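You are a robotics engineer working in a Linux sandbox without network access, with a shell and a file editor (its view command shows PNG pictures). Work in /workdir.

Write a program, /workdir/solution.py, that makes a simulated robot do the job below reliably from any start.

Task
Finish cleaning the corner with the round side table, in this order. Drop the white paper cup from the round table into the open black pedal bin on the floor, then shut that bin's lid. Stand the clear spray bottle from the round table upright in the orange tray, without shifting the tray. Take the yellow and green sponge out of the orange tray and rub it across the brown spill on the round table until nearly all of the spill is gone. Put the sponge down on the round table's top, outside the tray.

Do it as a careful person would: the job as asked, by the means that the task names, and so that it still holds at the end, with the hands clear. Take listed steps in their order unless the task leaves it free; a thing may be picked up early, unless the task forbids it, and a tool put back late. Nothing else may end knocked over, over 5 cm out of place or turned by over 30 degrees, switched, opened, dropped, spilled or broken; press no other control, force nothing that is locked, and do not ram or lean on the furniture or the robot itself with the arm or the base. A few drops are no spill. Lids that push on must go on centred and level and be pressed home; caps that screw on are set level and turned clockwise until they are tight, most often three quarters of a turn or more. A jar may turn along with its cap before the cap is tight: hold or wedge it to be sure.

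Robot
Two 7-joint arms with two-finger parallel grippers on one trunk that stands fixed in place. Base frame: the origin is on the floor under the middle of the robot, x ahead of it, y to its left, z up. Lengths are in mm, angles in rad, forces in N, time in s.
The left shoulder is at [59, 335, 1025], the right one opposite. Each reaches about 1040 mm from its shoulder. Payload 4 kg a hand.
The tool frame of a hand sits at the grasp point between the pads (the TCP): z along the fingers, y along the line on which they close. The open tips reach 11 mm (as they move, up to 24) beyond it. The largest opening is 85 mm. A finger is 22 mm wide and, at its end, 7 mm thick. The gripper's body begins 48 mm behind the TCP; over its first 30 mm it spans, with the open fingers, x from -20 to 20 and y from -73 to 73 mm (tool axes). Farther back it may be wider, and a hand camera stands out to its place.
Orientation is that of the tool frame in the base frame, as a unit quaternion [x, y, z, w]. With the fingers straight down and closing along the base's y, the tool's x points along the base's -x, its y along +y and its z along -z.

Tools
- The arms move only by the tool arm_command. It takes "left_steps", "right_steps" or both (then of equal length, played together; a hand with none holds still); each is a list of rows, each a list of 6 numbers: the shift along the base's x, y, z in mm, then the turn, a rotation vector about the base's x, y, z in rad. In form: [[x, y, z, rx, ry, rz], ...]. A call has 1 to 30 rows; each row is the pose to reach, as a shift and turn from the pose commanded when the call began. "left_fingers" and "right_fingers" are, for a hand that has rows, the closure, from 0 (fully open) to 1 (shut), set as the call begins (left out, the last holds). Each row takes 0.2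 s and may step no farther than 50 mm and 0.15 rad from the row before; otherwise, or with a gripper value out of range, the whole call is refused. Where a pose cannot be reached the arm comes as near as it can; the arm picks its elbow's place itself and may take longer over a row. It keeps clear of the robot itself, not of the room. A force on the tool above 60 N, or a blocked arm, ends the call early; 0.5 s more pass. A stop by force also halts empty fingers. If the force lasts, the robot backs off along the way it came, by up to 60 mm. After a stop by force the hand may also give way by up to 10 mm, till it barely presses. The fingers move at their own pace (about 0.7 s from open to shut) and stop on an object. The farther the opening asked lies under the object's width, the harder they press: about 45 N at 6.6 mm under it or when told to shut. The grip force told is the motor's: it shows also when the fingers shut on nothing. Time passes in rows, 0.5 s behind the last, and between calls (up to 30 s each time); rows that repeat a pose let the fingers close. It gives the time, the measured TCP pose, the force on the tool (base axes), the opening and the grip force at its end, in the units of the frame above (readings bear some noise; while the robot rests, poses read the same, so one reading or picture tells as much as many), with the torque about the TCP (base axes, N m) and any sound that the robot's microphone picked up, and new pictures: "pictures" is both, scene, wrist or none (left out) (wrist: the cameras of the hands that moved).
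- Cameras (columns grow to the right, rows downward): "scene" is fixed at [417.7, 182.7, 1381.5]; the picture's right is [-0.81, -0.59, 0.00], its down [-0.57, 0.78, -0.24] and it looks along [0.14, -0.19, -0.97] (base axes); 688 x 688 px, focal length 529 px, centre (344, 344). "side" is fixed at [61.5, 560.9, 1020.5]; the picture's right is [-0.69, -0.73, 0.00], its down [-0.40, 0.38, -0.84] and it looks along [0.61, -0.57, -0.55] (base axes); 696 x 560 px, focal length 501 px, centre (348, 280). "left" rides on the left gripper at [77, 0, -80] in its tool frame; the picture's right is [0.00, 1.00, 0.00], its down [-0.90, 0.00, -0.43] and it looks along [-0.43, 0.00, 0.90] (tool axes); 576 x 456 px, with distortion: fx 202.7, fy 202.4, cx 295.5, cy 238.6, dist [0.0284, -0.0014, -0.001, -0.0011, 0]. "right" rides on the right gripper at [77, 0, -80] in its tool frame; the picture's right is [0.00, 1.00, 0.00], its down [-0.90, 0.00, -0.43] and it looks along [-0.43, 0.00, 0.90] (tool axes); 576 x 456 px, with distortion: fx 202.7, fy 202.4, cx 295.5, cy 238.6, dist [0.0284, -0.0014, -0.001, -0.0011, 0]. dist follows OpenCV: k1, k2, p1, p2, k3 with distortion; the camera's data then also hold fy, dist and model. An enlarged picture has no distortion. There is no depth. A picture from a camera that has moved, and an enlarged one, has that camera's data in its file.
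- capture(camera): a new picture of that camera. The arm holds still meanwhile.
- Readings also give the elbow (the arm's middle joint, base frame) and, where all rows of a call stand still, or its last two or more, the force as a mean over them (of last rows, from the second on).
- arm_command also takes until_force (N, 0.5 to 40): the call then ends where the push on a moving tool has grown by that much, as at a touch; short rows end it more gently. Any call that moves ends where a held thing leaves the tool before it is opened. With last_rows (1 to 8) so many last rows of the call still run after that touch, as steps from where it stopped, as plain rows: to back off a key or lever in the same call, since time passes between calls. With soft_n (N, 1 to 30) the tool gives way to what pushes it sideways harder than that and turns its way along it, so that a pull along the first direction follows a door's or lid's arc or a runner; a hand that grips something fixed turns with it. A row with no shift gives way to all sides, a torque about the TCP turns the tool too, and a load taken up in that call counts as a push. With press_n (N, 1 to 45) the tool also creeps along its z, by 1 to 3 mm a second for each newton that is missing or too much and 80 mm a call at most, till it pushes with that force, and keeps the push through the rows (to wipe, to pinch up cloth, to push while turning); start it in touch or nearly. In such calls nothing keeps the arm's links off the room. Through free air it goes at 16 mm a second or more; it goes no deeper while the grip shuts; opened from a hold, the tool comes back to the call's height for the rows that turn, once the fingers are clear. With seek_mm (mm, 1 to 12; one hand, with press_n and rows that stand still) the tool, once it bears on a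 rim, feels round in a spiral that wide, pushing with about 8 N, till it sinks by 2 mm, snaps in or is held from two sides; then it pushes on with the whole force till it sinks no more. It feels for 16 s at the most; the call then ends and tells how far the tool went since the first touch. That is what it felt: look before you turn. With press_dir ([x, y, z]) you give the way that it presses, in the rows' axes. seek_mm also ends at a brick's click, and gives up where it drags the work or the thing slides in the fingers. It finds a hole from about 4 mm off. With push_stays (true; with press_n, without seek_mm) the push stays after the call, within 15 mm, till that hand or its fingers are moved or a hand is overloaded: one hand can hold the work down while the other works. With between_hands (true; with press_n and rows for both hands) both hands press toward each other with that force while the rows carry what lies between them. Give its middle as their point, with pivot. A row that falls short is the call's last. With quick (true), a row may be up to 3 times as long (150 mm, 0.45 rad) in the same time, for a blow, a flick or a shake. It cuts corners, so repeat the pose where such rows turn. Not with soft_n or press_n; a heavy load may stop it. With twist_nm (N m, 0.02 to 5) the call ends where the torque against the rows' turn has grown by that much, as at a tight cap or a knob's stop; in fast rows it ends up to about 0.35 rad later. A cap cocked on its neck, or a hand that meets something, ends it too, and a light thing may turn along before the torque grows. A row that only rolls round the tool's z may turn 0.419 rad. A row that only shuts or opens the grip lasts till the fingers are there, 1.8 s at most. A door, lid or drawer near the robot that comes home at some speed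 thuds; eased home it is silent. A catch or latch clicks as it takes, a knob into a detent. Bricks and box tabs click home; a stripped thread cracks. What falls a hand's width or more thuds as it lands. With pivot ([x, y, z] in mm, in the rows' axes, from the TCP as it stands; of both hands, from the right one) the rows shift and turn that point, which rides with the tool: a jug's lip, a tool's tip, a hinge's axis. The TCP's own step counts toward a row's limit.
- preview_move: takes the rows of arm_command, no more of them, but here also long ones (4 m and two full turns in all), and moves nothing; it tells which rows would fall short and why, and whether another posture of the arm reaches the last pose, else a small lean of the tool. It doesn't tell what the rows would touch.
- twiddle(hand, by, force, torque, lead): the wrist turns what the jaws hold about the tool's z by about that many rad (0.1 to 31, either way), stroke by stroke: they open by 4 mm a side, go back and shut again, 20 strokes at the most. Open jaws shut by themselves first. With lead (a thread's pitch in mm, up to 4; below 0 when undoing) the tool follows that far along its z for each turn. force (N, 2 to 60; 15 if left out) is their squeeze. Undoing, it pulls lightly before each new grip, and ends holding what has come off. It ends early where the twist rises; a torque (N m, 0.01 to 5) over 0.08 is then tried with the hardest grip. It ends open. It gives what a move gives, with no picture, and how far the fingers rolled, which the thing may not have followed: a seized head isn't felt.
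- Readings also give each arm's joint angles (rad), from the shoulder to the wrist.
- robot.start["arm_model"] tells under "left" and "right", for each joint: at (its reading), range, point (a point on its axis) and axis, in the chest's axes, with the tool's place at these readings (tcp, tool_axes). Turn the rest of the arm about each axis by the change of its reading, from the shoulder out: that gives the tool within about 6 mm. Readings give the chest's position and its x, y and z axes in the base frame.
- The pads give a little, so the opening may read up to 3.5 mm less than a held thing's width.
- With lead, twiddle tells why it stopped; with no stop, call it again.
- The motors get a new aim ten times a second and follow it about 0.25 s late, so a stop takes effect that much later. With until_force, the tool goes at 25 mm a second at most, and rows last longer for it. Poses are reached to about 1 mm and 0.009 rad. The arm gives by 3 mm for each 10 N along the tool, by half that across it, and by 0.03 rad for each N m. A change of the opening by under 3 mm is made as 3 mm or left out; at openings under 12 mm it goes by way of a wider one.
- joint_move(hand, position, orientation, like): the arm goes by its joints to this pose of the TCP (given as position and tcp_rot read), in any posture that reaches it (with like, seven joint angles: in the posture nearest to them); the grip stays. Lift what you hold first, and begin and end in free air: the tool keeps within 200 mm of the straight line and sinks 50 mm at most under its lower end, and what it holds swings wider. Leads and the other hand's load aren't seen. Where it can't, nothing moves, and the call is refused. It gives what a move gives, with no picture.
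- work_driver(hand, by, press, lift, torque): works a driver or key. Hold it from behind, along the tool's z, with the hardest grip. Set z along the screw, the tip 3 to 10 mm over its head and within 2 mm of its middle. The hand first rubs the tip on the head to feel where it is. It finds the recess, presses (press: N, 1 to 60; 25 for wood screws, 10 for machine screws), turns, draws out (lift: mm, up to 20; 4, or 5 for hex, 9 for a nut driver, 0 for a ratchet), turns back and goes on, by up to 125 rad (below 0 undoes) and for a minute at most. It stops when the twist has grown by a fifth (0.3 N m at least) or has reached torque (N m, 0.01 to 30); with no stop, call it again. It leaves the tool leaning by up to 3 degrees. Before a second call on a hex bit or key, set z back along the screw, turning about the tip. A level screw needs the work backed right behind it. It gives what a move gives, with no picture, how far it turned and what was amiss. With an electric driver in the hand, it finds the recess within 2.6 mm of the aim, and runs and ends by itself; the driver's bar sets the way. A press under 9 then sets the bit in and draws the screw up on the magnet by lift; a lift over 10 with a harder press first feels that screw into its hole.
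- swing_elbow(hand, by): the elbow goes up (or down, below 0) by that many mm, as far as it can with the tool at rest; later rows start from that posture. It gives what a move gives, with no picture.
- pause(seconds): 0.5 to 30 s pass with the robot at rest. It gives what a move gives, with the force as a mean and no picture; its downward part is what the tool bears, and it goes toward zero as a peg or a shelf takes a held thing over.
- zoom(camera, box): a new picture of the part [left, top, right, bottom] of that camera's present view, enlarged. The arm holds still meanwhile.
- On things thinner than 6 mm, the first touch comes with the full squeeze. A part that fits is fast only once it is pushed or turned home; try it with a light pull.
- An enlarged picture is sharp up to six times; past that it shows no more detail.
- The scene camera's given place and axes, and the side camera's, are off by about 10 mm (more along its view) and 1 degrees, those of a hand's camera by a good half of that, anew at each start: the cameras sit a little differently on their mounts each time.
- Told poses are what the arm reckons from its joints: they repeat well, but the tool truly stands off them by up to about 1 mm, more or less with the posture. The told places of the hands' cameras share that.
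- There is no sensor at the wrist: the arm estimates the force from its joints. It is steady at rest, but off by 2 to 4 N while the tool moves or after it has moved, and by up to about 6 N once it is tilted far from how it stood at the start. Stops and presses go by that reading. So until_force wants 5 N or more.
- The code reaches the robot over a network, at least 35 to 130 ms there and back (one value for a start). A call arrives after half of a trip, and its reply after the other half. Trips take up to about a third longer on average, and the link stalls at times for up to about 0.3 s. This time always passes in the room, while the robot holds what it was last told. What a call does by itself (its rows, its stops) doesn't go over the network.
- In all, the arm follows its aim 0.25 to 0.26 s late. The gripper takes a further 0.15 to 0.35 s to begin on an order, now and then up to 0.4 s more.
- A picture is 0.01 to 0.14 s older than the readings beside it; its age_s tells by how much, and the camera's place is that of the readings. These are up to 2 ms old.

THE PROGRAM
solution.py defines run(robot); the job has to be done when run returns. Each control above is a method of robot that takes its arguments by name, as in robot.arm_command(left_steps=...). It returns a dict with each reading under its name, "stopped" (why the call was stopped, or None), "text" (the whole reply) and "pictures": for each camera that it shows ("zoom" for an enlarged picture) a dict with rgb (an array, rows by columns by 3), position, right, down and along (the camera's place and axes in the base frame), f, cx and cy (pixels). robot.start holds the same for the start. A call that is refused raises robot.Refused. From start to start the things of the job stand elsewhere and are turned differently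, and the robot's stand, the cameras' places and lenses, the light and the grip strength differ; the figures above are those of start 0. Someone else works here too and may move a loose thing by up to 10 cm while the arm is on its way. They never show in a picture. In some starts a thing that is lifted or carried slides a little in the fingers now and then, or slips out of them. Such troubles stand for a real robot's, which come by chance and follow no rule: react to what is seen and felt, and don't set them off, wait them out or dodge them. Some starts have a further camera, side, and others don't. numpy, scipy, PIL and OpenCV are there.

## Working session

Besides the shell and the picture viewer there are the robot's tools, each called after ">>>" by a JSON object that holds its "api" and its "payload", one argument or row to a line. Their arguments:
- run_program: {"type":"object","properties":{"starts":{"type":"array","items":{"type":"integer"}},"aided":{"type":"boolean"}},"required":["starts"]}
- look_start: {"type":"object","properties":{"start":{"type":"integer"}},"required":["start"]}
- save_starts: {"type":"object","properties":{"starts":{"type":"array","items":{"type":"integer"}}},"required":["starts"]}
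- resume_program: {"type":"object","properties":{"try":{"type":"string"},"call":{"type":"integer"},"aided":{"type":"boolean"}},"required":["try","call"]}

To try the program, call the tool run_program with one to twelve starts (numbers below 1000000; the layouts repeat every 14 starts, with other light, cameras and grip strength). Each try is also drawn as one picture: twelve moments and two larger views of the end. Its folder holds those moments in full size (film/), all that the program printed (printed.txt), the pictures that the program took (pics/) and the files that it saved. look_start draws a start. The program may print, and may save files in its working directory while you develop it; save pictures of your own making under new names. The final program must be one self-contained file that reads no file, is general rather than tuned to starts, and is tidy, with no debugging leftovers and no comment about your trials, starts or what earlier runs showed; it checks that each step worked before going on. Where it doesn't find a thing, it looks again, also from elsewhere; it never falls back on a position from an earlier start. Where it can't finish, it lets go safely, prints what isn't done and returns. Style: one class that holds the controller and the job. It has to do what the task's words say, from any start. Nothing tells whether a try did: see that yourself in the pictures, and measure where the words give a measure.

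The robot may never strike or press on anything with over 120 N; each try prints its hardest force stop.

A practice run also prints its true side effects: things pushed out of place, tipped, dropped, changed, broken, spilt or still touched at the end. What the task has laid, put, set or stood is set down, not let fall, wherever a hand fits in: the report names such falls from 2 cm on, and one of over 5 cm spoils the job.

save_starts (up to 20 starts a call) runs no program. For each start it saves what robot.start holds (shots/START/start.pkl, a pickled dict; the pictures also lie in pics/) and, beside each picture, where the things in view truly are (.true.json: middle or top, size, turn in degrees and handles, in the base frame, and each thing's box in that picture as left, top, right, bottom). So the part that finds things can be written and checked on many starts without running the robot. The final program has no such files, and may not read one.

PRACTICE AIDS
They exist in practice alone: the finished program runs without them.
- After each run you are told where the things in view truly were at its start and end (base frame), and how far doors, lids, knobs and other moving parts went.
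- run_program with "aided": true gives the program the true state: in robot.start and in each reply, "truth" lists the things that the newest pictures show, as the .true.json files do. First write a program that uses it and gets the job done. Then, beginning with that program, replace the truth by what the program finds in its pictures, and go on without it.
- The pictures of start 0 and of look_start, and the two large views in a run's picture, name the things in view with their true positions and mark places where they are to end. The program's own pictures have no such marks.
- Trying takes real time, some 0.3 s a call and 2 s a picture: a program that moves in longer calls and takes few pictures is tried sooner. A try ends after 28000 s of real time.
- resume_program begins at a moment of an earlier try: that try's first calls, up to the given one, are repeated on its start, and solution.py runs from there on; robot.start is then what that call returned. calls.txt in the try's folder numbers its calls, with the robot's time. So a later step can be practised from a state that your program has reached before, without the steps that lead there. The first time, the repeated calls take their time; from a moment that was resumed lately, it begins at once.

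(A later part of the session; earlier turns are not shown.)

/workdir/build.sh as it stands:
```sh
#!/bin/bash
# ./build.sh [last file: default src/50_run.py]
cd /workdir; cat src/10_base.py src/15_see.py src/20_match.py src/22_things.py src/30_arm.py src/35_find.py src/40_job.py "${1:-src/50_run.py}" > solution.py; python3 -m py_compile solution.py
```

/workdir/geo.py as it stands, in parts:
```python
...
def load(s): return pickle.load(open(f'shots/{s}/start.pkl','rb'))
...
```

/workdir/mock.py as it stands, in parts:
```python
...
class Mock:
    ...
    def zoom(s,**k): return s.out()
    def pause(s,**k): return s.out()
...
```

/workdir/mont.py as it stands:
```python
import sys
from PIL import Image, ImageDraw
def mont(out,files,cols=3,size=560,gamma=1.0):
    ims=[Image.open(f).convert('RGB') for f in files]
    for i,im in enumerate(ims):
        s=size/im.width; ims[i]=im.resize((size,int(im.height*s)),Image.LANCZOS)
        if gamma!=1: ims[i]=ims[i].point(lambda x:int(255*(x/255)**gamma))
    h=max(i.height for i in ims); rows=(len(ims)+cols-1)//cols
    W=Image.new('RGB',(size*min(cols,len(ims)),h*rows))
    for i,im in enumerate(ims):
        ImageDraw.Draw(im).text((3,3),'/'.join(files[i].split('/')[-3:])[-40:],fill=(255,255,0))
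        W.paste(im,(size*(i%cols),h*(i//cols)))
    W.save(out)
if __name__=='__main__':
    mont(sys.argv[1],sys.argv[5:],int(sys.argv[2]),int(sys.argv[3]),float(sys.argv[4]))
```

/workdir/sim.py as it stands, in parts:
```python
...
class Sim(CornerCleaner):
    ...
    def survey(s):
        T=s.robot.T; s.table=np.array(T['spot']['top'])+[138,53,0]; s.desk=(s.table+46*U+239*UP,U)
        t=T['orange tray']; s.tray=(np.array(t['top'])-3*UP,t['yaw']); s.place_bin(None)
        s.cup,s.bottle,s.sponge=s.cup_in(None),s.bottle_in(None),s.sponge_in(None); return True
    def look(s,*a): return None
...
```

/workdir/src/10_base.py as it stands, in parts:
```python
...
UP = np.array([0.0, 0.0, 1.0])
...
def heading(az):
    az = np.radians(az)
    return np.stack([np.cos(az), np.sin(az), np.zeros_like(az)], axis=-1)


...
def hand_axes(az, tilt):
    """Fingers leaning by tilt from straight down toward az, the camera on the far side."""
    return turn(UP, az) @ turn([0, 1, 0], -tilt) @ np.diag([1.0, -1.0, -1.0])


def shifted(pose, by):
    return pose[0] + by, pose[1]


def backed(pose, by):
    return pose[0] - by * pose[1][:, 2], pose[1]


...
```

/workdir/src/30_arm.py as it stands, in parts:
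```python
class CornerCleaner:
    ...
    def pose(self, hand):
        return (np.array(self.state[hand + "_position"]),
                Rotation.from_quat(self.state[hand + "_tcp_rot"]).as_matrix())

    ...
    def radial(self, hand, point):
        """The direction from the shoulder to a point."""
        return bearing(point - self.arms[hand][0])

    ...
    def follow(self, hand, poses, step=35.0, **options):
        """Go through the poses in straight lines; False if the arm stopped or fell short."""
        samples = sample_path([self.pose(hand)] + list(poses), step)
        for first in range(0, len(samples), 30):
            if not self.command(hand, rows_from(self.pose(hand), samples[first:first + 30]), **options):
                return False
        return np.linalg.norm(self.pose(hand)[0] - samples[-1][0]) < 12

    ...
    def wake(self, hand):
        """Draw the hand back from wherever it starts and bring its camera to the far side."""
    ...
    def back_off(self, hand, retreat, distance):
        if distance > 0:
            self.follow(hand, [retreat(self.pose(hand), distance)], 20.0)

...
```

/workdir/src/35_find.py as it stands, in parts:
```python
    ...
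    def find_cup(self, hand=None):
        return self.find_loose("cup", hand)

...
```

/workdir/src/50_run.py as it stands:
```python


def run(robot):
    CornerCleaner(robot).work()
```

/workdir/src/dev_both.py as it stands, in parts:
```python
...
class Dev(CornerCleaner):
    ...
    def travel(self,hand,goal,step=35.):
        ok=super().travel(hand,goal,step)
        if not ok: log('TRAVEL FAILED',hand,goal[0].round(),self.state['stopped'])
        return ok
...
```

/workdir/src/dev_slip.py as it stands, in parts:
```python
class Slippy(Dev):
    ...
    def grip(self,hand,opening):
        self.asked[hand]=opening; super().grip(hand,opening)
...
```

```bash
cd /workdir; for d in runs/011* runs/012*; do echo "== $d"; grep -v "^\[{" $d/printed.txt | cut -c1-260 | head -12; done; tail -12 runs/019_start107/dev.txt | cut -c1-330
```

```text
== runs/011_start14
20 32 54 55/3.6 55/2.2 55/2.3 55/2.4 55/2.0 55/2.0 55/2.6 55/2.2 55/2.6 55/2.0 55/2.5
20 32 58 58/2.1 58/1.0 58/0.8 58/0.3 58/1.2 58/1.4 58/0.8 58/0.7 58/1.6 58/0.9 58/0.6
20 32 49 52/5.9 51/6.1 51/5.1 51/4.4 51/5.0 51/4.5 51/5.2 51/5.0 51/4.7 51/5.0 51/5.5
20 32 44 49/13.2 47/8.3 47/6.7 46/6.3 47/6.4 47/6.2 47/6.3 47/6.6 47/6.1 47/6.6 47/7.0
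38 55 54 54/0.0 54/0.1 54/0.1 54/0.1 54/0.0 54/0.0 54/0.0 54/0.1 54/0.1 54/0.0 54/0.0
38 55 50 50/1.7 50/0.8 50/0.8 50/0.8 50/0.4 50/0.2 50/0.9 50/0.4 50/0.5 50/0.6 50/0.6
38 55 44 46/5.1 46/0.4! 45/3.3 45/2.8 45/2.9 45/3.1 45/3.3 45/2.5 45/2.8 45/2.5 45/2.5
8 32 54 54/2.1 54/0.6 54/0.9 54/1.0 54/0.7 54/1.0 54/0.7 54/0.2 54/1.2 54/1.0 54/1.0
8 32 48 48/6.6 51/7.1! 50/3.5 50/3.5 50/2.9 49/3.5 50/3.3 50/2.9 50/2.7 50/3.6 49/3.1
30 15 54 56/4.8 54/1.3! 54/2.5 53/0.0 54/0.5 53/0.1 53/0.1 53/0.1 53/0.0 53/0.1 53/0.0
30 15 48 50/4.7 50/4.5 51/6.3 44/11.2 49/5.2! 51/11.3! 48/2.6 47/3.2 47/3.0 47/2.6 47/3.5
20 32 36 42/11.5 40/10.8 40/10.5 39/8.9 39/9.4 39/9.3 39/9.0 39/8.8 39/9.3 39/8.8 40/10.2
== runs/011_start17
20 32 54 55/2.9! 55/2.2 55/2.4 55/2.6 55/2.5 55/2.9 55/2.7 55/2.4 55/2.4 55/2.7 54/2.6
20 32 58 58/1.8 58/0.8 58/1.3 58/1.1 58/0.7 58/0.6 58/1.3 58/1.1 58/1.3 58/1.0 58/1.7
20 32 49 49/3.1 59/0.1! 50/4.3 50/3.5 50/4.7 50/4.1 50/3.5 50/4.2 50/4.4 50/3.3 50/3.6
20 32 44 45/4.1 46/5.1 46/5.4 46/4.7 46/4.9 46/5.0 46/5.0 46/5.0 46/5.5 46/4.5 46/5.0
38 55 54 54/0.1 54/0.2 54/0.1 54/0.1 54/0.1 54/0.0 54/0.0 54/0.0 54/0.0 54/0.1 54/0.1
38 55 50 50/0.1 50/0.3 50/0.1 50/0.3 50/0.1 50/0.5 50/0.0 50/0.1 50/0.2 50/0.2 50/0.5
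38 55 44 45/0.9! 45/0.5 45/1.5 45/0.5 45/0.7 45/0.9 45/1.4 45/1.5 45/1.1 45/1.4 45/0.9
8 32 54 54/0.1 54/0.1 54/0.0 54/0.0 54/0.1 54/0.1 54/0.1 54/0.0 54/0.0 54/0.1 54/0.1
8 32 48 48/1.8 48/2.1 48/1.6 48/0.9 48/1.9 48/1.4 48/1.6 48/1.6 48/1.7 48/1.4 48/1.7
30 15 54 54/0.0 54/0.1 54/0.1 54/0.0 54/0.1 54/0.1 54/0.0 54/0.1 54/0.1 54/0.0 54/0.1
Traceback (most recent call last):
== runs/011_start22
20 32 54 54/3.7 64/0.1! 50/14.4 56/6.0! 64/0.1! 53/4.5 52/2.4! 55/2.6 54/1.6 54/1.6 55/3.1
20 32 58 58/1.1 58/0.5 58/1.4 58/0.8 58/0.7 58/0.8 58/0.8 58/0.4 58/0.8 58/0.3 59/0.8
20 32 49 50/3.8 55/3.0! 48/21.9 51/6.8! 49/2.3 49/2.2 49/2.8 49/2.5 49/2.5 49/2.4 50/4.2
20 32 44 46/10.4 47/10.2 53/1.0! 52/1.7! 44/7.6 48/10.8! 49/12.0! 46/7.2! 46/12.1! 54/0.4! 44/3.8!
38 55 54 54/0.1 54/0.0 54/0.0 54/0.1 54/0.0 54/0.0 54/0.1 54/0.0 54/0.0 54/0.0 54/0.0
38 55 50 50/0.1 50/0.1 50/0.0 50/0.1 50/0.0 50/0.0 50/0.1 50/0.1 50/0.0 50/0.1 50/0.0
38 55 44 44/1.8 44/1.3 44/0.7 44/1.2 44/1.1 44/0.8 44/1.2 44/1.2 44/0.8 44/0.5 44/0.5
8 32 54 54/0.1 54/0.1 54/0.0 54/0.0 54/0.1 54/0.0 54/0.0 54/0.1 54/0.0 54/0.0 54/0.0
8 32 48 49/1.0! 49/1.0 49/1.2 49/0.4 49/0.4 49/0.5 49/0.7 49/1.1 49/1.1 49/0.8 49/0.6
30 15 54 54/0.1 54/0.2 54/0.2 54/0.1 54/0.1 54/0.1 54/0.1 54/0.1 54/0.1 54/0.2 54/0.0
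30 15 48 49/2.8! 48/1.5 49/2.1 48/1.0 48/0.8 48/0.8 48/0.5 48/0.6 48/0.8 48/0.1 49/3.0
20 32 36 40/12.2 40/12.5 40/12.3 39/12.2 39/11.5 39/11.2 39/11.3 39/11.9 39/11.6 39/11.6 39/11.6
== runs/011_start24
20 32 54 56/4.0! 52/19.4 57/7.7! 55/2.6! 55/1.7 55/1.3 55/1.7 55/1.9 55/1.8 55/2.1 64/0.5
20 32 58 58/0.1! 59/0.3 59/1.1 59/0.7 59/0.3 59/0.2 59/0.7 59/0.7 59/0.5 59/0.6 59/0.0
20 32 49 47/18.9 53/9.6! 50/6.7! 50/5.7! 50/0.6! 50/1.6 50/1.6 50/1.3 50/0.7 50/1.3 58/0.4
20 32 44 41/16.7 48/7.6! 45/6.5! 47/7.8! 46/2.5! 49/12.7 45/2.5 45/2.8 45/2.5 45/2.2 45/3.1
38 55 54 54/0.0 54/0.1 54/0.1 54/0.1 54/0.0 54/0.2 54/0.1 54/0.1 54/0.1 54/0.0 54/0.0
38 55 50 50/0.0 50/0.1 50/0.0 50/0.1 50/0.0 50/0.0 50/0.0 50/0.2 50/0.1 50/0.1 50/0.1
38 55 44 44/1.1 44/0.3 44/0.2 44/0.6 44/0.4 44/0.6 44/0.4 44/1.3 44/0.2 44/0.3 44/0.5
8 32 54 54/0.1 54/0.0 54/0.1 54/0.0 54/0.1 54/0.2 54/0.1 54/0.1 54/0.1 54/0.1 54/0.1
8 32 48 49/0.4! 48/1.0 48/0.6 48/0.7 48/1.6 48/0.8 48/0.2 48/0.7 48/0.6 48/1.0 48/0.6
30 15 54 54/0.1 54/0.1 54/0.1 54/0.0 54/0.1 54/0.1 54/0.0 54/0.0 54/0.0 54/0.3 54/0.0
30 15 48 48/4.7 48/4.6 50/2.0! 47/0.1! 47/0.7 47/0.5 47/0.6 47/0.9 47/0.6 47/0.6 48/3.1
20 32 36 39/12.5 40/10.4 40/10.5 40/10.1 40/9.9 40/10.6 40/11.1 40/10.4 40/10.4 40/10.3 40/10.2
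== runs/012_start17
20 32 [62] 62/0.1 62/0.3 62/0.4 62/0.8 62/0.3 62/0.1 62/0.2 62/0.0 62/0.6 62/1.3 slid [0 1 0] tilt 0
20 32 [60] 60/0.9 60/0.5 60/0.3 60/0.6 60/0.2 60/0.4 60/0.7 60/0.3 60/0.6 60/1.3 slid [0 0 0] tilt 0
20 32 [58] 57/1.0 58/1.4 58/1.3 58/1.2 58/1.3 58/1.2 58/0.9 58/1.5 58/0.7 58/1.3 slid [1 1 1] tilt 0
12 32 [58] 56/3.0 56/1.8 56/1.7 56/2.2 56/1.8 56/2.2 56/2.3 56/1.7 56/1.8 56/1.8 slid [2 1 0] tilt 0
30 60 [54] 54/1.5 54/0.9 54/0.7 54/1.3 54/1.1 54/1.3 54/1.1 54/1.3 54/1.1 54/0.5 slid [0 0 0] tilt 0
30 60 [51] 50/4.9 50/2.9 50/2.9 50/3.3 50/3.1 50/3.3 50/2.9 50/3.6 50/2.9 50/3.3 slid [2 1 0] tilt 0
20 32 [64, 60, 56] 64/0.1 60/0.8 60/8.5! 56/1.6 56/1.2 56/1.7 56/1.4 56/1.1 56/1.3 57/1.3 56/1.0 56/0.9 slid [2 0 5] tilt 1
== runs/012_start22
20 32 [62] 62/0.1! 62/1.0 62/1.5 62/1.2 62/0.8 62/0.6 62/0.9 62/1.0 62/1.2 62/0.6 slid [2 1 2] tilt 1
20 32 [60] 60/14.1 61/1.6! 60/1.1 60/0.8 60/0.2 60/0.4 60/1.1 60/1.2 60/0.7 60/0.9 slid [ 0  0 -1] tilt 0
20 32 [58] 60/2.9! 59/0.8! 59/0.9 59/1.2 59/1.3 59/1.1 59/1.4 59/0.8 59/1.3 59/1.2 slid [2 1 2] tilt 2
12 32 [58] 57/4.3 56/3.1 56/3.2 56/2.4 56/2.9 56/2.8 56/2.4 56/2.4 56/2.1 56/2.7 slid [ 0  1 -1] tilt 0
30 60 [54] 55/1.8! 54/1.0 54/1.6 54/1.7 54/0.9 54/1.0 54/1.3 54/1.3 54/1.9 54/1.4 slid [2 0 2] tilt 0
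30 60 [51] 61/0.0! 50/22.0 52/3.6 52/3.4 52/3.6 52/2.6 52/2.9 52/3.2 52/3.2 52/3.2 slid [ 4  1 -9] tilt 0
20 32 [64, 60, 56] 64/0.1 60/0.0! 56/1.9 56/1.5 56/1.8 56/1.9 56/1.7 56/1.8 56/2.0 56/1.5 56/2.0 56/1.7 slid [0 0 1] tilt 1
== runs/012_start24
20 32 [62] 62/0.1! 62/0.9 62/1.2 62/1.0 62/1.0 62/0.4 62/1.1 62/0.6 62/1.1 62/0.7 slid [ 1  0 -1] tilt 0
20 32 [60] 59/2.4 59/1.6 59/1.0 59/1.5 59/1.2 59/1.3 59/1.3 59/2.1 59/1.6 59/1.8 slid [0 0 0] tilt 0
20 32 [58] 56/4.2 56/3.9 56/3.4 56/3.1 56/3.2 56/2.9 56/3.1 56/2.4 56/3.2 56/2.5 slid [ 0  0 -1] tilt 1
12 32 [58] 57/3.9 57/3.1 57/2.6 57/2.0 57/2.5 57/2.7 57/2.5 57/2.4 57/2.5 57/2.1 slid [ 0  0 -1] tilt 0
30 60 [54] 55/3.0! 54/1.4 54/1.5 54/1.4 54/1.5 54/1.2 54/1.3 54/1.3 54/0.9! 54/1.3 slid [3 1 2] tilt 1
30 60 [51] 52/1.6! 52/1.2 52/1.3 52/1.1 52/1.1 52/1.2 52/1.2 52/0.9 52/1.4 52/0.9 slid [2 1 1] tilt 0
20 32 [64, 60, 56] 64/0.0 60/0.5 56/6.1! 57/1.0! 57/0.9 57/0.5 57/0.9 57/0.3 57/0.6 57/0.9 57/0.5 57/0.8 slid [2 1 1] tilt 0
== runs/012_start27
20 32 [62] 62/0.0 62/0.1 62/0.0 62/0.0 62/0.1 62/0.2 62/0.0 62/0.1 62/0.1 62/0.1 slid [ 50  41 -12] tilt 0
20 32 [60] 60/0.3 60/0.6 60/0.6 60/0.3 60/0.9 60/0.3 60/1.0 60/0.4 60/0.4 60/0.9 slid [-5 -1 -2] tilt 6
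20 32 [58] 59/1.7 59/0.4 58/0.6 59/0.8 59/0.8 58/0.7 59/0.3 58/0.3 58/0.2 58/0.8 slid [-1  0  0] tilt 0
12 32 [58] 59/1.0 59/0.7 59/0.8 59/1.0 59/0.4 59/0.4 59/0.2 59/0.6 59/0.5 59/0.4 slid [0 0 0] tilt 0
30 60 [54] 55/1.3 55/1.2! 55/0.8 55/1.0 55/1.1 55/0.6 55/1.0 55/1.0 55/1.0 55/0.8 slid [0 0 0] tilt 0
30 60 [51] 52/2.5 52/2.0 52/2.1 52/2.2 52/1.5 52/1.4 52/1.9 52/2.5 52/2.5 52/2.2 slid [0 0 0] tilt 0
20 32 [64, 60, 56] 64/0.2 60/0.2 56/2.3 56/1.6 56/1.4 56/1.9 56/1.7 56/1.8 56/0.8 56/1.3 56/1.1 56/1.2 slid [-1  0 -1] tilt 0
r 224.4 4 <module>/_run_code/_run_module_as_main [ 640 -183  578] [0.3, 1.25, 0.04, 1.75, -0.05, -0.38, -0.07] F [0.4, -0.5, 0.5] w 85.2 0.0 
r 225.6 1 grip/<module>/_run_code [ 640 -184  578] [0.3, 1.25, 0.04, 1.75, -0.05, -0.38, -0.07] F [0.1, 0.5, 0.2] w 59.2 1.8 
r 229.4 2 <module>/_run_code/_run_module_as_main [ 640 -183  590] [0.3, 1.22, 0.04, 1.76, -0.05, -0.36, -0.06] F [-0.3, -1.2, -1.3] w 58.8 0.8 ['stopped in row 2 (right hand): the held thing left the tool; the commanded pose is now the measured one']
r 231.0 2 <module>/_run_code/_run_module_as_main [ 668 -213  600] [0.21, 1.21, 0.02, 1.7, 0.02, -0.29, -0.04] F [1.7, -0.6, -0.7] w 59.2 1.0 
r 232.7 3 <module>/_run_code/_run_module_as_main [ 612 -156  600] [0.39, 1.19, 0.06, 1.84, -0.12, -0.41, -0.08] F [3.8, -2.1, 1.4] w 54.8 11.9 
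r 233.7 3 <module>/_run_code/_run_module_as_main [ 646 -190  600] [0.27, 1.2, 0.04, 1.77, -0.03, -0.35, -0.06] F [0.4, 0.8, -1.8] w 58.4 0.0 ['stopped in row 2 (right hand): the held thing left the tool; the commanded pose is now the measured one']
r 234.7 2 <module>/_run_code/_run_module_as_main [ 611 -157  600] [0.39, 1.19, 0.06, 1.85, -0.11, -0.42, -0.08] F [1.2, -1.4, -0.3] w 58.8 0.6 
r 235.7 2 <module>/_run_code/_run_module_as_main [ 640 -184  599] [0.3, 1.2, 0.04, 1.78, -0.05, -0.36, -0.06] F [0.9, -0.7, -0.6] w 58.4 0.0 
r 236.8 3 <module>/_run_code/_run_module_as_main [ 641 -184  579] [0.3, 1.25, 0.05, 1.75, -0.06, -0.37, -0.06] F [1.9, -0.7, 0.0] w 58.4 0.1 
r 238.2 1 grip/<module>/_run_code [ 641 -184  579] [0.3, 1.25, 0.05, 1.75, -0.06, -0.37, -0.06] F [1.9, -0.9, 0.2] w 85.2 0.0 
r 239.7 5 back_off/<module>/_run_code [ 596 -191  657] [0.32, 1.04, 0.05, 1.98, -0.07, -0.4, -0.06] F [0.6, -0.2, -0.5] w 85.2 0.0 
   find_cup right False [[640.8, -184.2, 521.0], [0.0, 0.0, 1.0]]
```

```bash
cd /workdir; grep -h "grip/pick_up\|pick_up/bin_the_cup\|travel/carry/bring_over" runs/01[4-8]*/dev.txt | sed -E 's/\[[^]]*\] F/F/' | awk '{print}' | grep -E "bin_the_cup|bring_over" | sed -E "s/.* w ([0-9.]+) ([0-9.]+)(.*)/\1 \2 \3/" | awk '{printf "%s/%s%s ", $1,$2,(NF>2?"!":"")} NR%12==0{print ""}'; echo; grep -n "pick_up\|bring_over" runs/018_start105/dev.txt | head -8 | cut -c1-330
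```

```text
58.8/0.8 58.8/0.4 53.3/18.3 58.7/0.7! 58.9/2.4 58.9/1.2 59.0/2.5 58.7/1.2 58.9/0.7! 58.9/0.1! 59.2/2.2 57.5/1.9 
59.0/5.6! 58.3/1.0 58.9/1.9 58.9/1.9 58.9/1.3 58.9/1.8 59.1/2.5 58.8/1.7 58.8/2.8 58.8/1.8 59.2/2.1 59.2/1.8 
58.8/2.1 58.8/1.7 58.9/1.4 58.3/1.4 59.2/2.2 59.2/1.7 59.7/2.6 59.2/1.7 59.1/2.5 58.7/0.6 58.3/1.1 58.3/1.0 
59.2/2.2 58.8/0.4 57.2/2.7 57.2/1.8 59.7/2.2 59.2/1.0 59.1/2.1 59.1/1.0 58.7/2.1 58.7/1.5 58.9/2.4 58.9/0.9 
56.4/4.1 56.0/3.0 58.4/2.5 59.1/0.9! 59.2/2.7 58.8/1.5 56.7/2.1 56.7/1.3! 58.9/0.9 58.4/1.4! 58.3/1.0 58.9/1.4 
58.9/0.6 58.8/0.9 58.8/1.3 59.2/0.8 58.8/1.6 58.3/1.1 58.9/1.7 58.9/0.7 58.9/2.2 58.9/1.0 58.9/2.1 58.9/0.6 
59.1/2.9 61.6/0.6 58.8/1.7 58.8/1.6 
20:r 62.9 1 grip/pick_up/bin_the_cup [ 590 -193  578] [0.28, 1.24, 0.0, 1.91, -0.09, -0.53, -0.02] F [-0.5, -0.4, 2.4] w 59.1 2.9 
21:r 66.0 2 pick_up/bin_the_cup [ 591 -192  590] [0.28, 1.21, 0.01, 1.92, -0.09, -0.51, -0.02] F [1.2, -0.5, -1.2] w 61.6 0.6 
```

```bash
cd /workdir
cat > /tmp/exp.py <<'E'

def run(robot):
    c=Dev(robot); h='right'
    for a in c.arms: c.wake(a)
    c.survey(); U,V=heading(-45.),heading(45.); out=open('cyc.txt','w')
    W=[0,3][int(robot.start['left_position'][0])%2]; print('W',W)
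    def note(tag):
        s=c.state; print(f"{tag}{s[h+'_grip_width']}/{s[h+'_grasp_force']}"+('!' if 'left the tool' in (s['stopped'] or '') else '?' if s['stopped'] else '')+('T' if 'thud' in s['text'] else ''),end=' ',file=out,flush=True)
    def pinch():
        ax=hand_axes(c.radial(h,c.cup[0]),15)
        return backed((c.cup[0]+61*UP+30*ax[:,1],ax),14)
    for k in range(4):
        if not c.find_cup(): c.find_cup(h)
        c.grip(h,30)
        c.travel(h,backed(pinch(),90)); c.find_cup(h)
        c.follow(h,[backed(pinch(),40)],20.); c.find_cup(h); c.follow(h,[pinch()],14.)
        start=c.pose(h); rel=c.cup[0]-start[0]; c.grip(h,W); note('g'); c.state=robot.pause(seconds=1.5); note('p')
        c.follow(h,[shifted(start,12*UP)],8.); note('l')
        if k==0: robot.zoom(camera='side',box=[200,100,560,400]) if 'side' in robot.start['pictures'] else None; c.look(h)
        for u in (-70,-150,-70,-150,-110):
            goal=(np.r_[(c.table+u*U-135*V)[:2],start[0][2]+22],start[1])
            c.follow(h,[goal],35.); note('')
        c.follow(h,[(np.r_[c.pose(h)[0][:2],start[0][2]+1],start[1])],8.); note('d')
        here=c.pose(h); c.cup=(np.r_[(here[0]+rel)[:2],521.],UP); c.grip(h,30); c.back_off(h,backed,90); r=c.find_cup(h)
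        print('off',r,np.linalg.norm((c.cup[0]-here[0]-rel)[:2]).round(),file=out,flush=True)
E
cat src/dev_log.py /tmp/exp.py > src/dev_both.py; ./build.sh src/dev_both.py; python3 -c "
import pickle
for s in (14,17,22,24,3,5):
    d=pickle.load(open(f'shots/{s}/start.pkl','rb')); print(s,[0,3][int(d['left_position'][0])%2], list(d['pictures']))"
```

```text
14 0 ['scene', 'right', 'left', 'side']
17 0 ['scene', 'right', 'left', 'side']
22 0 ['scene', 'right', 'left', 'side']
24 3 ['scene', 'right', 'left', 'side']
3 0 ['scene', 'right', 'left', 'side']
5 0 ['scene', 'right', 'left', 'side']
```

```bash
cd /workdir; python3 -c "
import pickle
for s in range(40):
    d=pickle.load(open(f'shots/{s}/start.pkl','rb')); print(s,[0,3][int(d['left_position'][0])%2], 'side' in d['pictures'],end='; ')"
```

```text
0 3 True; 1 0 True; 2 0 True; 3 0 True; 4 0 True; 5 0 True; 6 3 True; 7 3 True; 8 3 True; 9 3 True; 10 0 True; 11 0 True; 12 0 True; 13 3 True; 14 0 True; 15 3 True; 16 0 True; 17 0 True; 18 0 True; 19 3 True; 20 0 True; 21 0 True; 22 0 True; 23 0 True; 24 3 True; 25 0 True; 26 3 True; 27 0 True; 28 0 True; 29 0 True; 30 0 True; 31 0 True; 32 0 True; 33 0 True; 34 0 True; 35 0 True; 36 3 True; 37 0 True; 38 3 True; 39 0 True; 
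```

>>> {"api": "run_program", "payload": {
  "starts": [22,24]
}}

```text
start 22: the program ran to its end; ended at 123 s after 103 calls; force stops 0; side effects: none; picture: runs/020_start22/film.png
truly, at the start (base frame, mm): used paper cup middle [619.0, -90.0, 556.0], turned -32.0 degrees; inner pail middle [571.0, 260.0, 173.0], turned -42.0 degrees; floor bin lid middle [688.0, 390.0, 427.0], turned to 98.0 degrees (shut 0.0, open 98.0); spray bottle middle [707.0, -297.0, 593.0], turned -45.0 degrees; orange tray top [835.0, 0.0, 524.0], turned -57.0 degrees; sponge middle [802.0, 50.0, 540.0]; round side table top [710.0, -185.0, 521.0], turned -45.0 degrees; clear spray bottle trigger middle [689.0, -278.0, 672.0], turned to -0.0 degrees (shut 0.0, open 20.0); spray head middle [701.0, -291.0, 618.0], turned -45.0 degrees
truly, at the end (base frame, mm): used paper cup middle [672.0, -130.0, 556.0], turned -41.0 degrees; inner pail middle [571.0, 260.0, 173.0], turned -42.0 degrees; floor bin lid middle [688.0, 390.0, 427.0], turned to 98.0 degrees (shut 0.0, open 98.0); spray bottle middle [707.0, -297.0, 593.0], turned -45.0 degrees; orange tray top [835.0, 0.0, 524.0], turned -57.0 degrees; sponge middle [802.0, 50.0, 540.0]; round side table top [710.0, -185.0, 521.0], turned -45.0 degrees; clear spray bottle trigger middle [689.0, -278.0, 672.0], turned to -0.0 degrees (shut 0.0, open 20.0); spray head middle [701.0, -291.0, 618.0], turned -45.0 degrees; plastic tray middle [835.0, 0.0, 543.0], turned -57.0 degrees; round side table middle [848.0, -132.0, 261.0], turned -45.0 degrees
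truly, parts that move: floor bin lid turns from 0 (shut) to 98 (open) degrees: 98 at the start, 98 to 98 on the way, 98 at the end; clear spray bottle trigger turns from 0 (shut) to 20 (open) degrees: -0 at the start, -0 to -0 on the way, -0 at the end
W 0

start 24: the program ran to its end; ended at 135 s after 104 calls; force stops 0; side effects: none; picture: runs/020_start24/film.png
truly, at the start (base frame, mm): used paper cup middle [550.0, -115.0, 556.0], turned -143.0 degrees; inner pail middle [501.0, 260.0, 173.0], turned -42.0 degrees; floor bin lid middle [617.0, 390.0, 427.0], turned to 98.0 degrees (shut 0.0, open 98.0); spray bottle middle [636.0, -297.0, 593.0], turned -45.0 degrees; orange tray top [764.0, -1.0, 524.0], turned -57.0 degrees; sponge middle [732.0, 50.0, 540.0]; round side table top [639.0, -185.0, 521.0], turned -45.0 degrees; clear spray bottle trigger middle [618.0, -278.0, 672.0], turned to -0.0 degrees (shut 0.0, open 20.0); spray head middle [630.0, -291.0, 618.0], turned -45.0 degrees; plastic tray middle [764.0, -1.0, 543.0], turned -57.0 degrees; round side table middle [777.0, -132.0, 261.0], turned -45.0 degrees
truly, at the end (base frame, mm): used paper cup middle [604.0, -128.0, 556.0], turned -173.0 degrees; inner pail middle [501.0, 260.0, 173.0], turned -42.0 degrees; floor bin lid middle [617.0, 390.0, 427.0], turned to 98.0 degrees (shut 0.0, open 98.0); spray bottle middle [636.0, -297.0, 593.0], turned -45.0 degrees; orange tray top [764.0, -1.0, 524.0], turned -57.0 degrees; sponge middle [732.0, 50.0, 540.0]; round side table top [639.0, -185.0, 521.0], turned -45.0 degrees; clear spray bottle trigger middle [618.0, -278.0, 672.0], turned to -0.0 degrees (shut 0.0, open 20.0); spray head middle [630.0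, -291.0, 618.0], turned -45.0 degrees; plastic tray middle [764.0, -1.0, 543.0], turned -57.0 degrees; round side table middle [777.0, -132.0, 261.0], turned -45.0 degrees
truly, parts that move: floor bin lid turns from 0 (shut) to 98 (open) degrees: 98 at the start, 98 to 98 on the way, 98 at the end; clear spray bottle trigger turns from 0 (shut) to 20 (open) degrees: -0 at the start, -0 to -0 on the way, -0 at the end
W 3
```

```bash
cd /workdir; cat runs/020_start22/cyc.txt; echo; cat runs/020_start24/cyc.txt; ls runs/020_start22/pics | head -30
```

```text
g7.2/28.8 p7.2/28.4 l7.2/28.2 6.7/28.5 6.7/28.1 6.7/28.8 6.7/28.3 6.7/28.5 d6.7/28.4 off True 10.0
g7.2/28.7 p7.2/28.8 l7.2/28.1 7.2/28.3 7.2/28.8 7.2/28.1 7.2/28.6 7.2/28.7 d7.2/28.7 off True 10.0
g7.2/28.8 p7.2/28.1 l7.2/28.4 7.2/29.3 7.2/29.0 6.7/28.7 6.7/28.6 6.7/28.3 d6.7/28.2 off True 11.0
g6.7/29.0 p6.7/28.6 l6.7/28.3 6.7/28.2 6.7/28.6 6.7/28.7 6.7/28.6 6.7/29.0 d6.7/29.0 off True 9.0

g7.3/23.0 p6.8/23.3 l6.8/22.7 6.8/22.8 6.8/22.9 6.5/22.3 6.5/22.6 6.5/22.7 d6.8/22.7 off True 9.0
g6.5/26.1 p6.5/26.3 l6.5/25.8 6.5/26.0 6.5/25.3 6.5/25.8 6.5/25.5 6.5/25.8 d6.5/26.0 off True 10.0
g6.5/28.1 p6.5/27.9 l5.9/28.1 5.7/26.8 5.7/26.7 5.7/26.9 5.7/26.9 5.7/27.0 d5.7/26.5 off True 15.0
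g6.8/21.2 p6.8/20.4 l6.8/20.6 6.8/0.1 6.5/20.6 6.5/20.0 6.5/20.6 6.5/20.6 d6.8/20.5 off True 12.0
000_left.json
000_left.png
000_right.json
000_right.png
000_scene.json
000_scene.png
000_side.json
000_side.png
007_scene.json
007_scene.png
008_zoom.json
008_zoom.png
009_scene.json
009_scene.png
012_left.json
012_left.png
016_left.json
016_left.png
022_right.json
022_right.png
025_right.json
025_right.png
030_zoom.json
030_zoom.png
035_right.json
035_right.png
037_right.json
037_right.png
043_zoom.json
043_zoom.png
```

```bash
cd /workdir; python3 mont.py v/a.png 2 600 1.0 runs/020_start22/pics/043_zoom.png runs/020_start22/pics/044_right.png runs/020_start24/pics/04[3-5]_zoom.png runs/020_start24/pics/04[4-6]_right.png; grep -n "find_cup\|grip" runs/020_start22/dev.txt | cut -c1-150 | head -24
```

```text
10:   find_cup None True [[619.0, -91.2, 521.0], [0.0, 0.0, 1.0]]
11:r 46.1 1 grip/<module>/_run_code [ 370 -400  840] [-0.36, 0.38, -0.16, 2.22, 0.11, 0.55, 0.1] F [-0.5, 1.1, -1.5] w 29.6 0.1 
13:   find_cup right True [[620.0, -91.2, 521.0], [0.0, 0.0, 1.0]]
15:   find_cup right True [[620.3, -90.3, 521.0], [0.0, 0.0, 1.0]]
17:r 53.6 1 grip/<module>/_run_code [ 632 -121  599] [0.3, 1.2, -0.07, 1.49, 0.22, 0.19, -0.11] F [0.5, -1.8, 4.2] w 7.2 28.8 
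25:r 65.7 1 grip/<module>/_run_code [ 675 -149  599] [0.2, 1.24, -0.13, 1.35, 0.24, 0.31, -0.03] F [-0.2, -0.7, -1.1] w 29.9 0.2 
27:   find_cup right True [[669.8, -129.6, 521.0], [0.0, 0.0, 1.0]]
28:   find_cup None True [[669.2, -130.8, 521.0], [0.0, 0.0, 1.0]]
30:   find_cup right True [[669.2, -129.9, 521.0], [0.0, 0.0, 1.0]]
32:   find_cup right True [[668.9, -131.1, 521.0], [0.0, 0.0, 1.0]]
34:r 73.0 1 grip/<module>/_run_code [ 677 -162  599] [0.2, 1.23, -0.09, 1.36, 0.2, 0.29, -0.08] F [0.1, -2.3, 3.6] w 7.2 28.7 
42:r 85.0 1 grip/<module>/_run_code [ 674 -151  599] [0.23, 1.23, -0.08, 1.37, 0.19, 0.28, -0.1] F [-0.1, 0.4, -0.1] w 29.9 0.1 
44:   find_cup right True [[672.2, -131.0, 521.0], [0.0, 0.0, 1.0]]
45:   find_cup None True [[673.4, -130.8, 521.0], [0.0, 0.0, 1.0]]
47:   find_cup right True [[673.1, -131.1, 521.0], [0.0, 0.0, 1.0]]
49:   find_cup right True [[671.9, -131.0, 521.0], [0.0, 0.0, 1.0]]
51:r 92.0 1 grip/<module>/_run_code [ 681 -162  599] [0.21, 1.24, -0.08, 1.36, 0.19, 0.29, -0.08] F [0.4, -2.1, 3.3] w 7.2 28.8 
59:r 103.2 1 grip/<module>/_run_code [ 674 -150  597] [0.24, 1.23, -0.07, 1.37, 0.18, 0.28, -0.09] F [-1.0, 0.5, -0.2] w 29.9 0.2 
61:   find_cup right True [[674.0, -129.9, 521.0], [0.0, 0.0, 1.0]]
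62:   find_cup None True [[673.4, -131.0, 521.0], [0.0, 0.0, 1.0]]
64:   find_cup right True [[674.3, -130.1, 521.0], [0.0, 0.0, 1.0]]
66:   find_cup right True [[673.7, -129.9, 521.0], [0.0, 0.0, 1.0]]
68:r 110.3 1 grip/<module>/_run_code [ 682 -160  600] [0.21, 1.24, -0.08, 1.35, 0.18, 0.3, -0.06] F [1.4, -1.9, 4.0] w 6.7 29.0 
76:r 121.4 1 grip/<module>/_run_code [ 674 -150  598] [0.24, 1.23, -0.07, 1.37, 0.17, 0.28, -0.08] F [-0.5, 0.0, -0.9] w 29.9 0.1 
```

View /workdir/v/a.png

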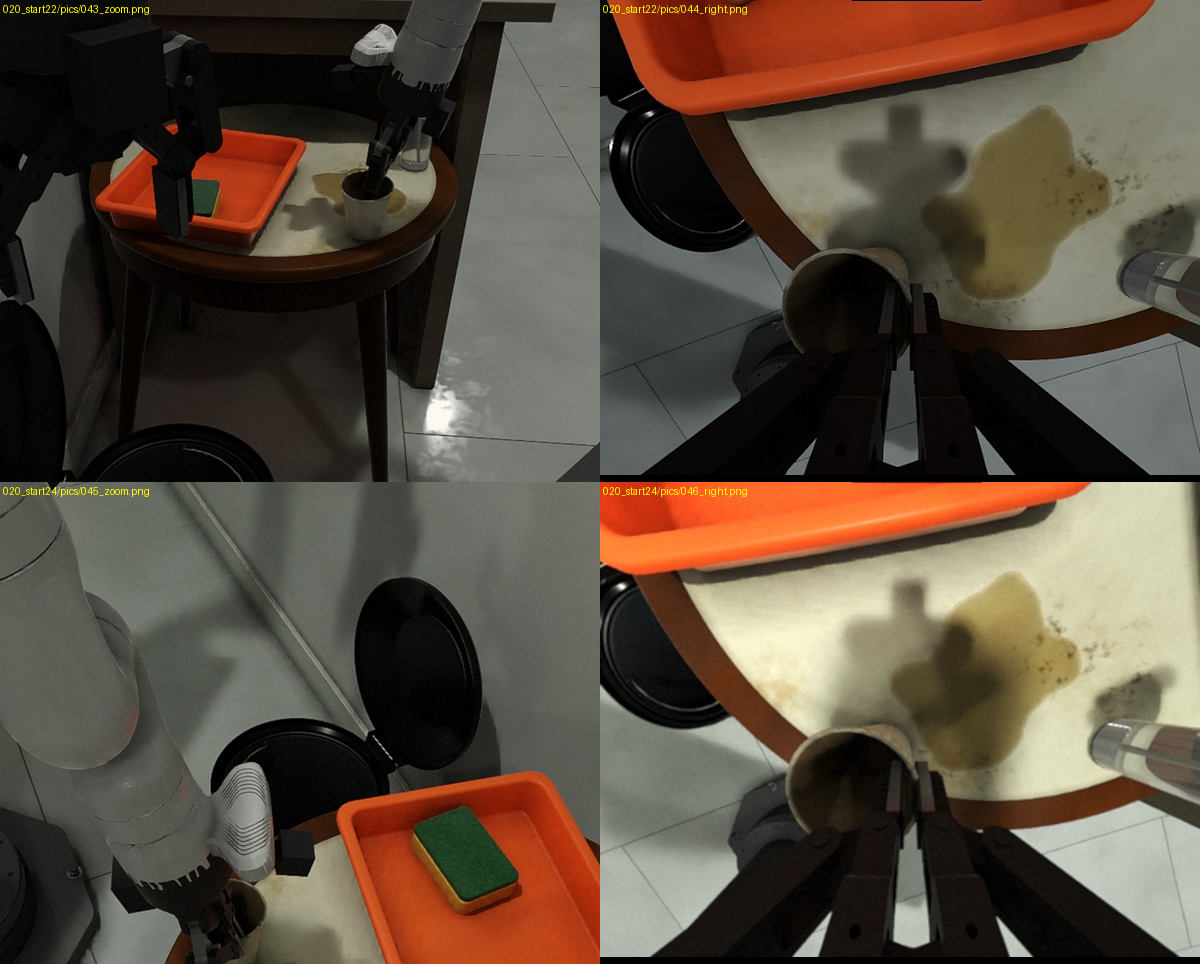

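```bash
cd /workdir; grep -n "left the tool\|thud" runs/01[4568]*/dev.txt | grep -v "bin_the_cup\|bring_over\|lid" | sed -E 's/\[[^]]*\] F/F/' | cut -c1-220; echo; grep -n -A6 "pick_up/take_sponge" runs/018_start100/dev.txt | sed -E 's/\[[^]]*\] F/F/' | cut -c1-200 | head -40; echo; grep -n "move_bottle\|stand_the_bottle\|set_bottle" runs/016_start128/dev.txt | sed -E 's/\[[^]]*\] F/F/' | cut -c1-200; cat slid.py
```

```text
runs/014_start39/dev.txt:22:r 71.0 17 travel/travel/carry [479  56 523] F [1.9, -0.8, -0.6] w 58.7 0.8 ['stopped in row 11 (right hand): the held thing left the tool; the commanded pose is now the measured one']
runs/014_start39/dev.txt:23:TRAVEL FAILED right [501. 187. 397.] stopped in row 11 (right hand): the held thing left the tool; the commanded pose is now the measured one
runs/015_start100/dev.txt:25:TRAVEL FAILED right [571. 260. 397.] stopped in row 1 (right hand): the held thing left the tool; the commanded pose is now the measured one
runs/015_start100/dev.txt:26:TRAVEL FAILED right [571. 260. 397.] stopped in row 1 (right hand): the held thing left the tool; the commanded pose is now the measured one
runs/015_start100/dev.txt:27:TRAVEL FAILED right [571. 260. 397.] stopped in row 1 (right hand): the held thing left the tool; the commanded pose is now the measured one
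runs/015_start100/dev.txt:28:TRAVEL FAILED right [571. 260. 397.] stopped in row 1 (right hand): the held thing left the tool; the commanded pose is now the measured one
runs/015_start100/dev.txt:29:TRAVEL FAILED right [571. 260. 397.] stopped in row 1 (right hand): the held thing left the tool; the commanded pose is now the measured one
runs/015_start100/dev.txt:30:TRAVEL FAILED right [571. 260. 397.] stopped in row 1 (right hand): the held thing left the tool; the commanded pose is now the measured one
runs/015_start100/dev.txt:31:TRAVEL FAILED right [571. 260. 397.] stopped in row 1 (right hand): the held thing left the tool; the commanded pose is now the measured one
runs/015_start100/dev.txt:32:TRAVEL FAILED right [571. 260. 397.] stopped in row 1 (right hand): the held thing left the tool; the commanded pose is now the measured one
runs/018_start100/dev.txt:111:r 216.6 22 travel/travel/carry [749  27 628] F [-0.1, -1.0, -1.0] w 41.6 0.0 ['stopped in row 4 (right hand): the held thing left the tool; the commanded pose is now the measured one']
runs/018_start100/dev.txt:112:TRAVEL FAILED right [ 734. -225.  566.] stopped in row 4 (right hand): the held thing left the tool; the commanded pose is now the measured one
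runs/018_start105/dev.txt:22:r 67.9 18 travel/travel/carry [ 486 -212  604] F [-0.3, 0.2, -0.7] w 58.8 0.0 ['heard: thud', 'stopped in row 5 (right hand): the held thing left the tool; the commanded pose is now the measu
runs/018_start105/dev.txt:23:TRAVEL FAILED right [536. 153. 397.] stopped in row 5 (right hand): the held thing left the tool; the commanded pose is now the measured one

84:l 180.5 1 grip/pick_up/take_sponge [800  54 558] F [0.7, -0.2, -0.1] w 54.8 3.7 
85:l 181.3 1 pick_up/take_sponge/fetch_sponge [799  54 562] F [0.0, 0.0, -2.6] w 54.5 3.2 
86:l 183.5 1 grip/pick_up/take_sponge [799  53 562] F [0.2, -0.1, -0.2] w 44.0 5.5 
87:l 185.0 1 pick_up/take_sponge/fetch_sponge [799  53 568] F [0.4, 0.4, -2.9] w 43.6 5.2 
88-l 188.3 10 travel/travel/carry [786  34 569] F [1.2, 1.2, -2.0] w 43.6 5.0 
89-l 189.7 3 lower/set_sponge_down/fetch_sponge [787  35 561] F [0.5, 1.2, -0.4] w 44.0 5.4 ['stopped in row 3 (left hand): the force on the tool changed by as much as was asked; the commanded pose no
90-l 191.0 1 grip/let_go/set_sponge_down [786  35 561] F [1.2, 1.3, -0.5] w 85.2 0.1 
91-l 192.8 5 back_off/let_go/set_sponge_down [766  31 650] F [0.9, 0.8, -0.7] w 85.2 0.0 
92-   find_sponge left True [[790.9, 37.8, 540.0], 9.1]
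93-l 197.3 17 travel/travel/rest [369 400 840] F [0.9, 0.3, -1.5] w 85.2 0.0 
--
107:r 211.6 1 grip/pick_up/take_sponge [786  46 560] F [-1.1, -2.2, 3.6] w 54.8 4.5 
108:r 212.4 1 pick_up/take_sponge/fetch_sponge [786  46 564] F [-0.6, -1.6, 1.4] w 54.5 2.9 
109:r 213.8 1 grip/pick_up/take_sponge [786  47 565] F [-1.0, -1.1, 3.5] w 43.2 4.8 
110:r 214.6 1 pick_up/take_sponge/fetch_sponge [785  46 569] F [-1.9, -1.4, 0.3] w 42.8 4.4 
111-r 216.6 22 travel/travel/carry [749  27 628] F [-0.1, -1.0, -1.0] w 41.6 0.0 ['stopped in row 4 (right hand): the held thing left the tool; the commanded pose is now the measured one']
112-TRAVEL FAILED right [ 734. -225.  566.] stopped in row 4 (right hand): the held thing left the tool; the commanded pose is now the measured one
113-STEP wipe_the_spill False
114-   find_spill None True [1922, 1922]
115-r 219.7 1 grip/let_go/withdraw [749  27 627] F [-0.4, -1.0, -0.4] w 84.8 0.0 
116-r 221.4 5 back_off/let_go/withdraw [725  28 714] F [-1.0, -1.0, -0.6] w 84.8 0.1 
--
134:r 241.6 1 grip/pick_up/take_sponge [781  42 558] F [-0.9, -0.2, 1.8] w 54.5 3.8 
135:r 242.5 1 pick_up/take_sponge/fetch_sponge [780  42 563] F [0.2, -0.5, -0.6] w 54.0 3.3 
136:r 244.4 1 grip/pick_up/take_sponge [781  42 563] F [-0.4, -0.8, 0.4] w 44.0 5.3 
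137:r 245.2 1 pick_up/take_sponge/fetch_sponge [780  42 569] F [-0.5, -0.6, -1.5] w 43.6 5.3 
138-r 252.4 24 travel/travel/carry [ 739 -223  568] F [-0.9, -0.3, -1.1] w 43.6 4.5 
139-r 253.7 3 lower/rub/wipe_the_spill [ 739 -223  561] F [0.3, -0.4, 0.4] w 43.6 5.1 ['stopped in row 3 (right hand): the force on the tool changed by as much as was asked; the commanded pose now l']
140-r 258.5 20 rub/wipe_the_spill [ 738 -217  551] F [-4.3, 3.1, 7.6] w 44.4 7.8 
141-r 259.5 2 rub/wipe_the_spill [ 738 -223  562] F [-0.8, -0.4, -1.9] w 43.6 4.8 
142-r 262.0 4 travel/travel/carry [ 672 -249  567] F [0.8, -0.3, -0.6] w 43.6 4.8 
143-r 263.4 3 lower/rub/wipe_the_spill [ 672 -248  560] F [0.3, -0.9, 1.3] w 44.0 6.0 ['stopped in row 3 (right hand): the force on the tool changed by as much as was asked; the commanded pose now l']

49:r 144.5 5 close_in/move_bottle/stand_the_bottle [ 633 -300  630] F [0.1, 1.2, 0.3] w 85.2 0.1 
51:r 146.8 3 close_in/move_bottle/stand_the_bottle [ 668 -298  617] F [-2.0, 0.3, -0.8] w 85.2 0.0 
53:r 149.2 3 close_in/move_bottle/stand_the_bottle [ 703 -299  604] F [0.4, 1.9, -1.9] w 85.2 0.1 
55:r 151.6 1 grip/pick_up/move_bottle [ 703 -299  605] F [0.8, 2.0, -1.9] w 40.5 24.6 
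56:r 152.6 2 pick_up/move_bottle/stand_the_bottle [ 703 -299  616] F [0.2, 1.2, -3.0] w 40.5 25.0 
59:r 158.2 6 lower/set_bottle_down/move_bottle [831 -90 617] F [-0.1, -0.7, -0.9] w 40.5 24.3 ['stopped in row 4 (right hand): the force on the tool changed by as much as was asked; the commanded pose
60:r 159.6 1 grip/let_go/move_bottle [831 -90 617] F [-0.3, 0.6, -1.8] w 85.2 0.2 
61:r 161.4 5 back_off/let_go/move_bottle [ 745 -118  648] F [0.7, 2.5, 0.1] w 85.2 0.0 
64:STEP stand_the_bottle True
import glob,re,sys
for d in sorted(glob.glob(f'runs/{sys.argv[1]}_start*')):
    L=open(d+'/dev.txt').read().split('\n'); o=[]
    def z(l): return int(re.search(r'\[\s*(-?\d+)\s+(-?\d+)\s+(-?\d+)\]',l).group(3))
    def w(l): return re.search(r' w ([0-9.]+ [0-9.]+)',l).group(1).replace(' ','/')
    for l in L:
        if not l or l[0] not in 'lr': continue
        who=l.split()[3]
        if 'grip/pick_up/move_b' in who: o.append(f'B{z(l)} {w(l)}')
        if who.startswith('lower/set_bottle'): o.append(f'->{z(l)} {w(l)}')
        if who.startswith('lower/press_lid'): o.append(f'L{z(l)}')
        if 'grip/pick_up/take' in who and float(w(l).split('/')[0])<50: o.append(f'S{l[0]}{z(l)}')
        if who.startswith(('lower/rub','lower/set_sp')): o.append(f'{z(l)}')
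        if 'carry' in who and float(w(l).split('/')[0])>55: o.append('c'+w(l))
    print(d[9:],' '.join(o))
```

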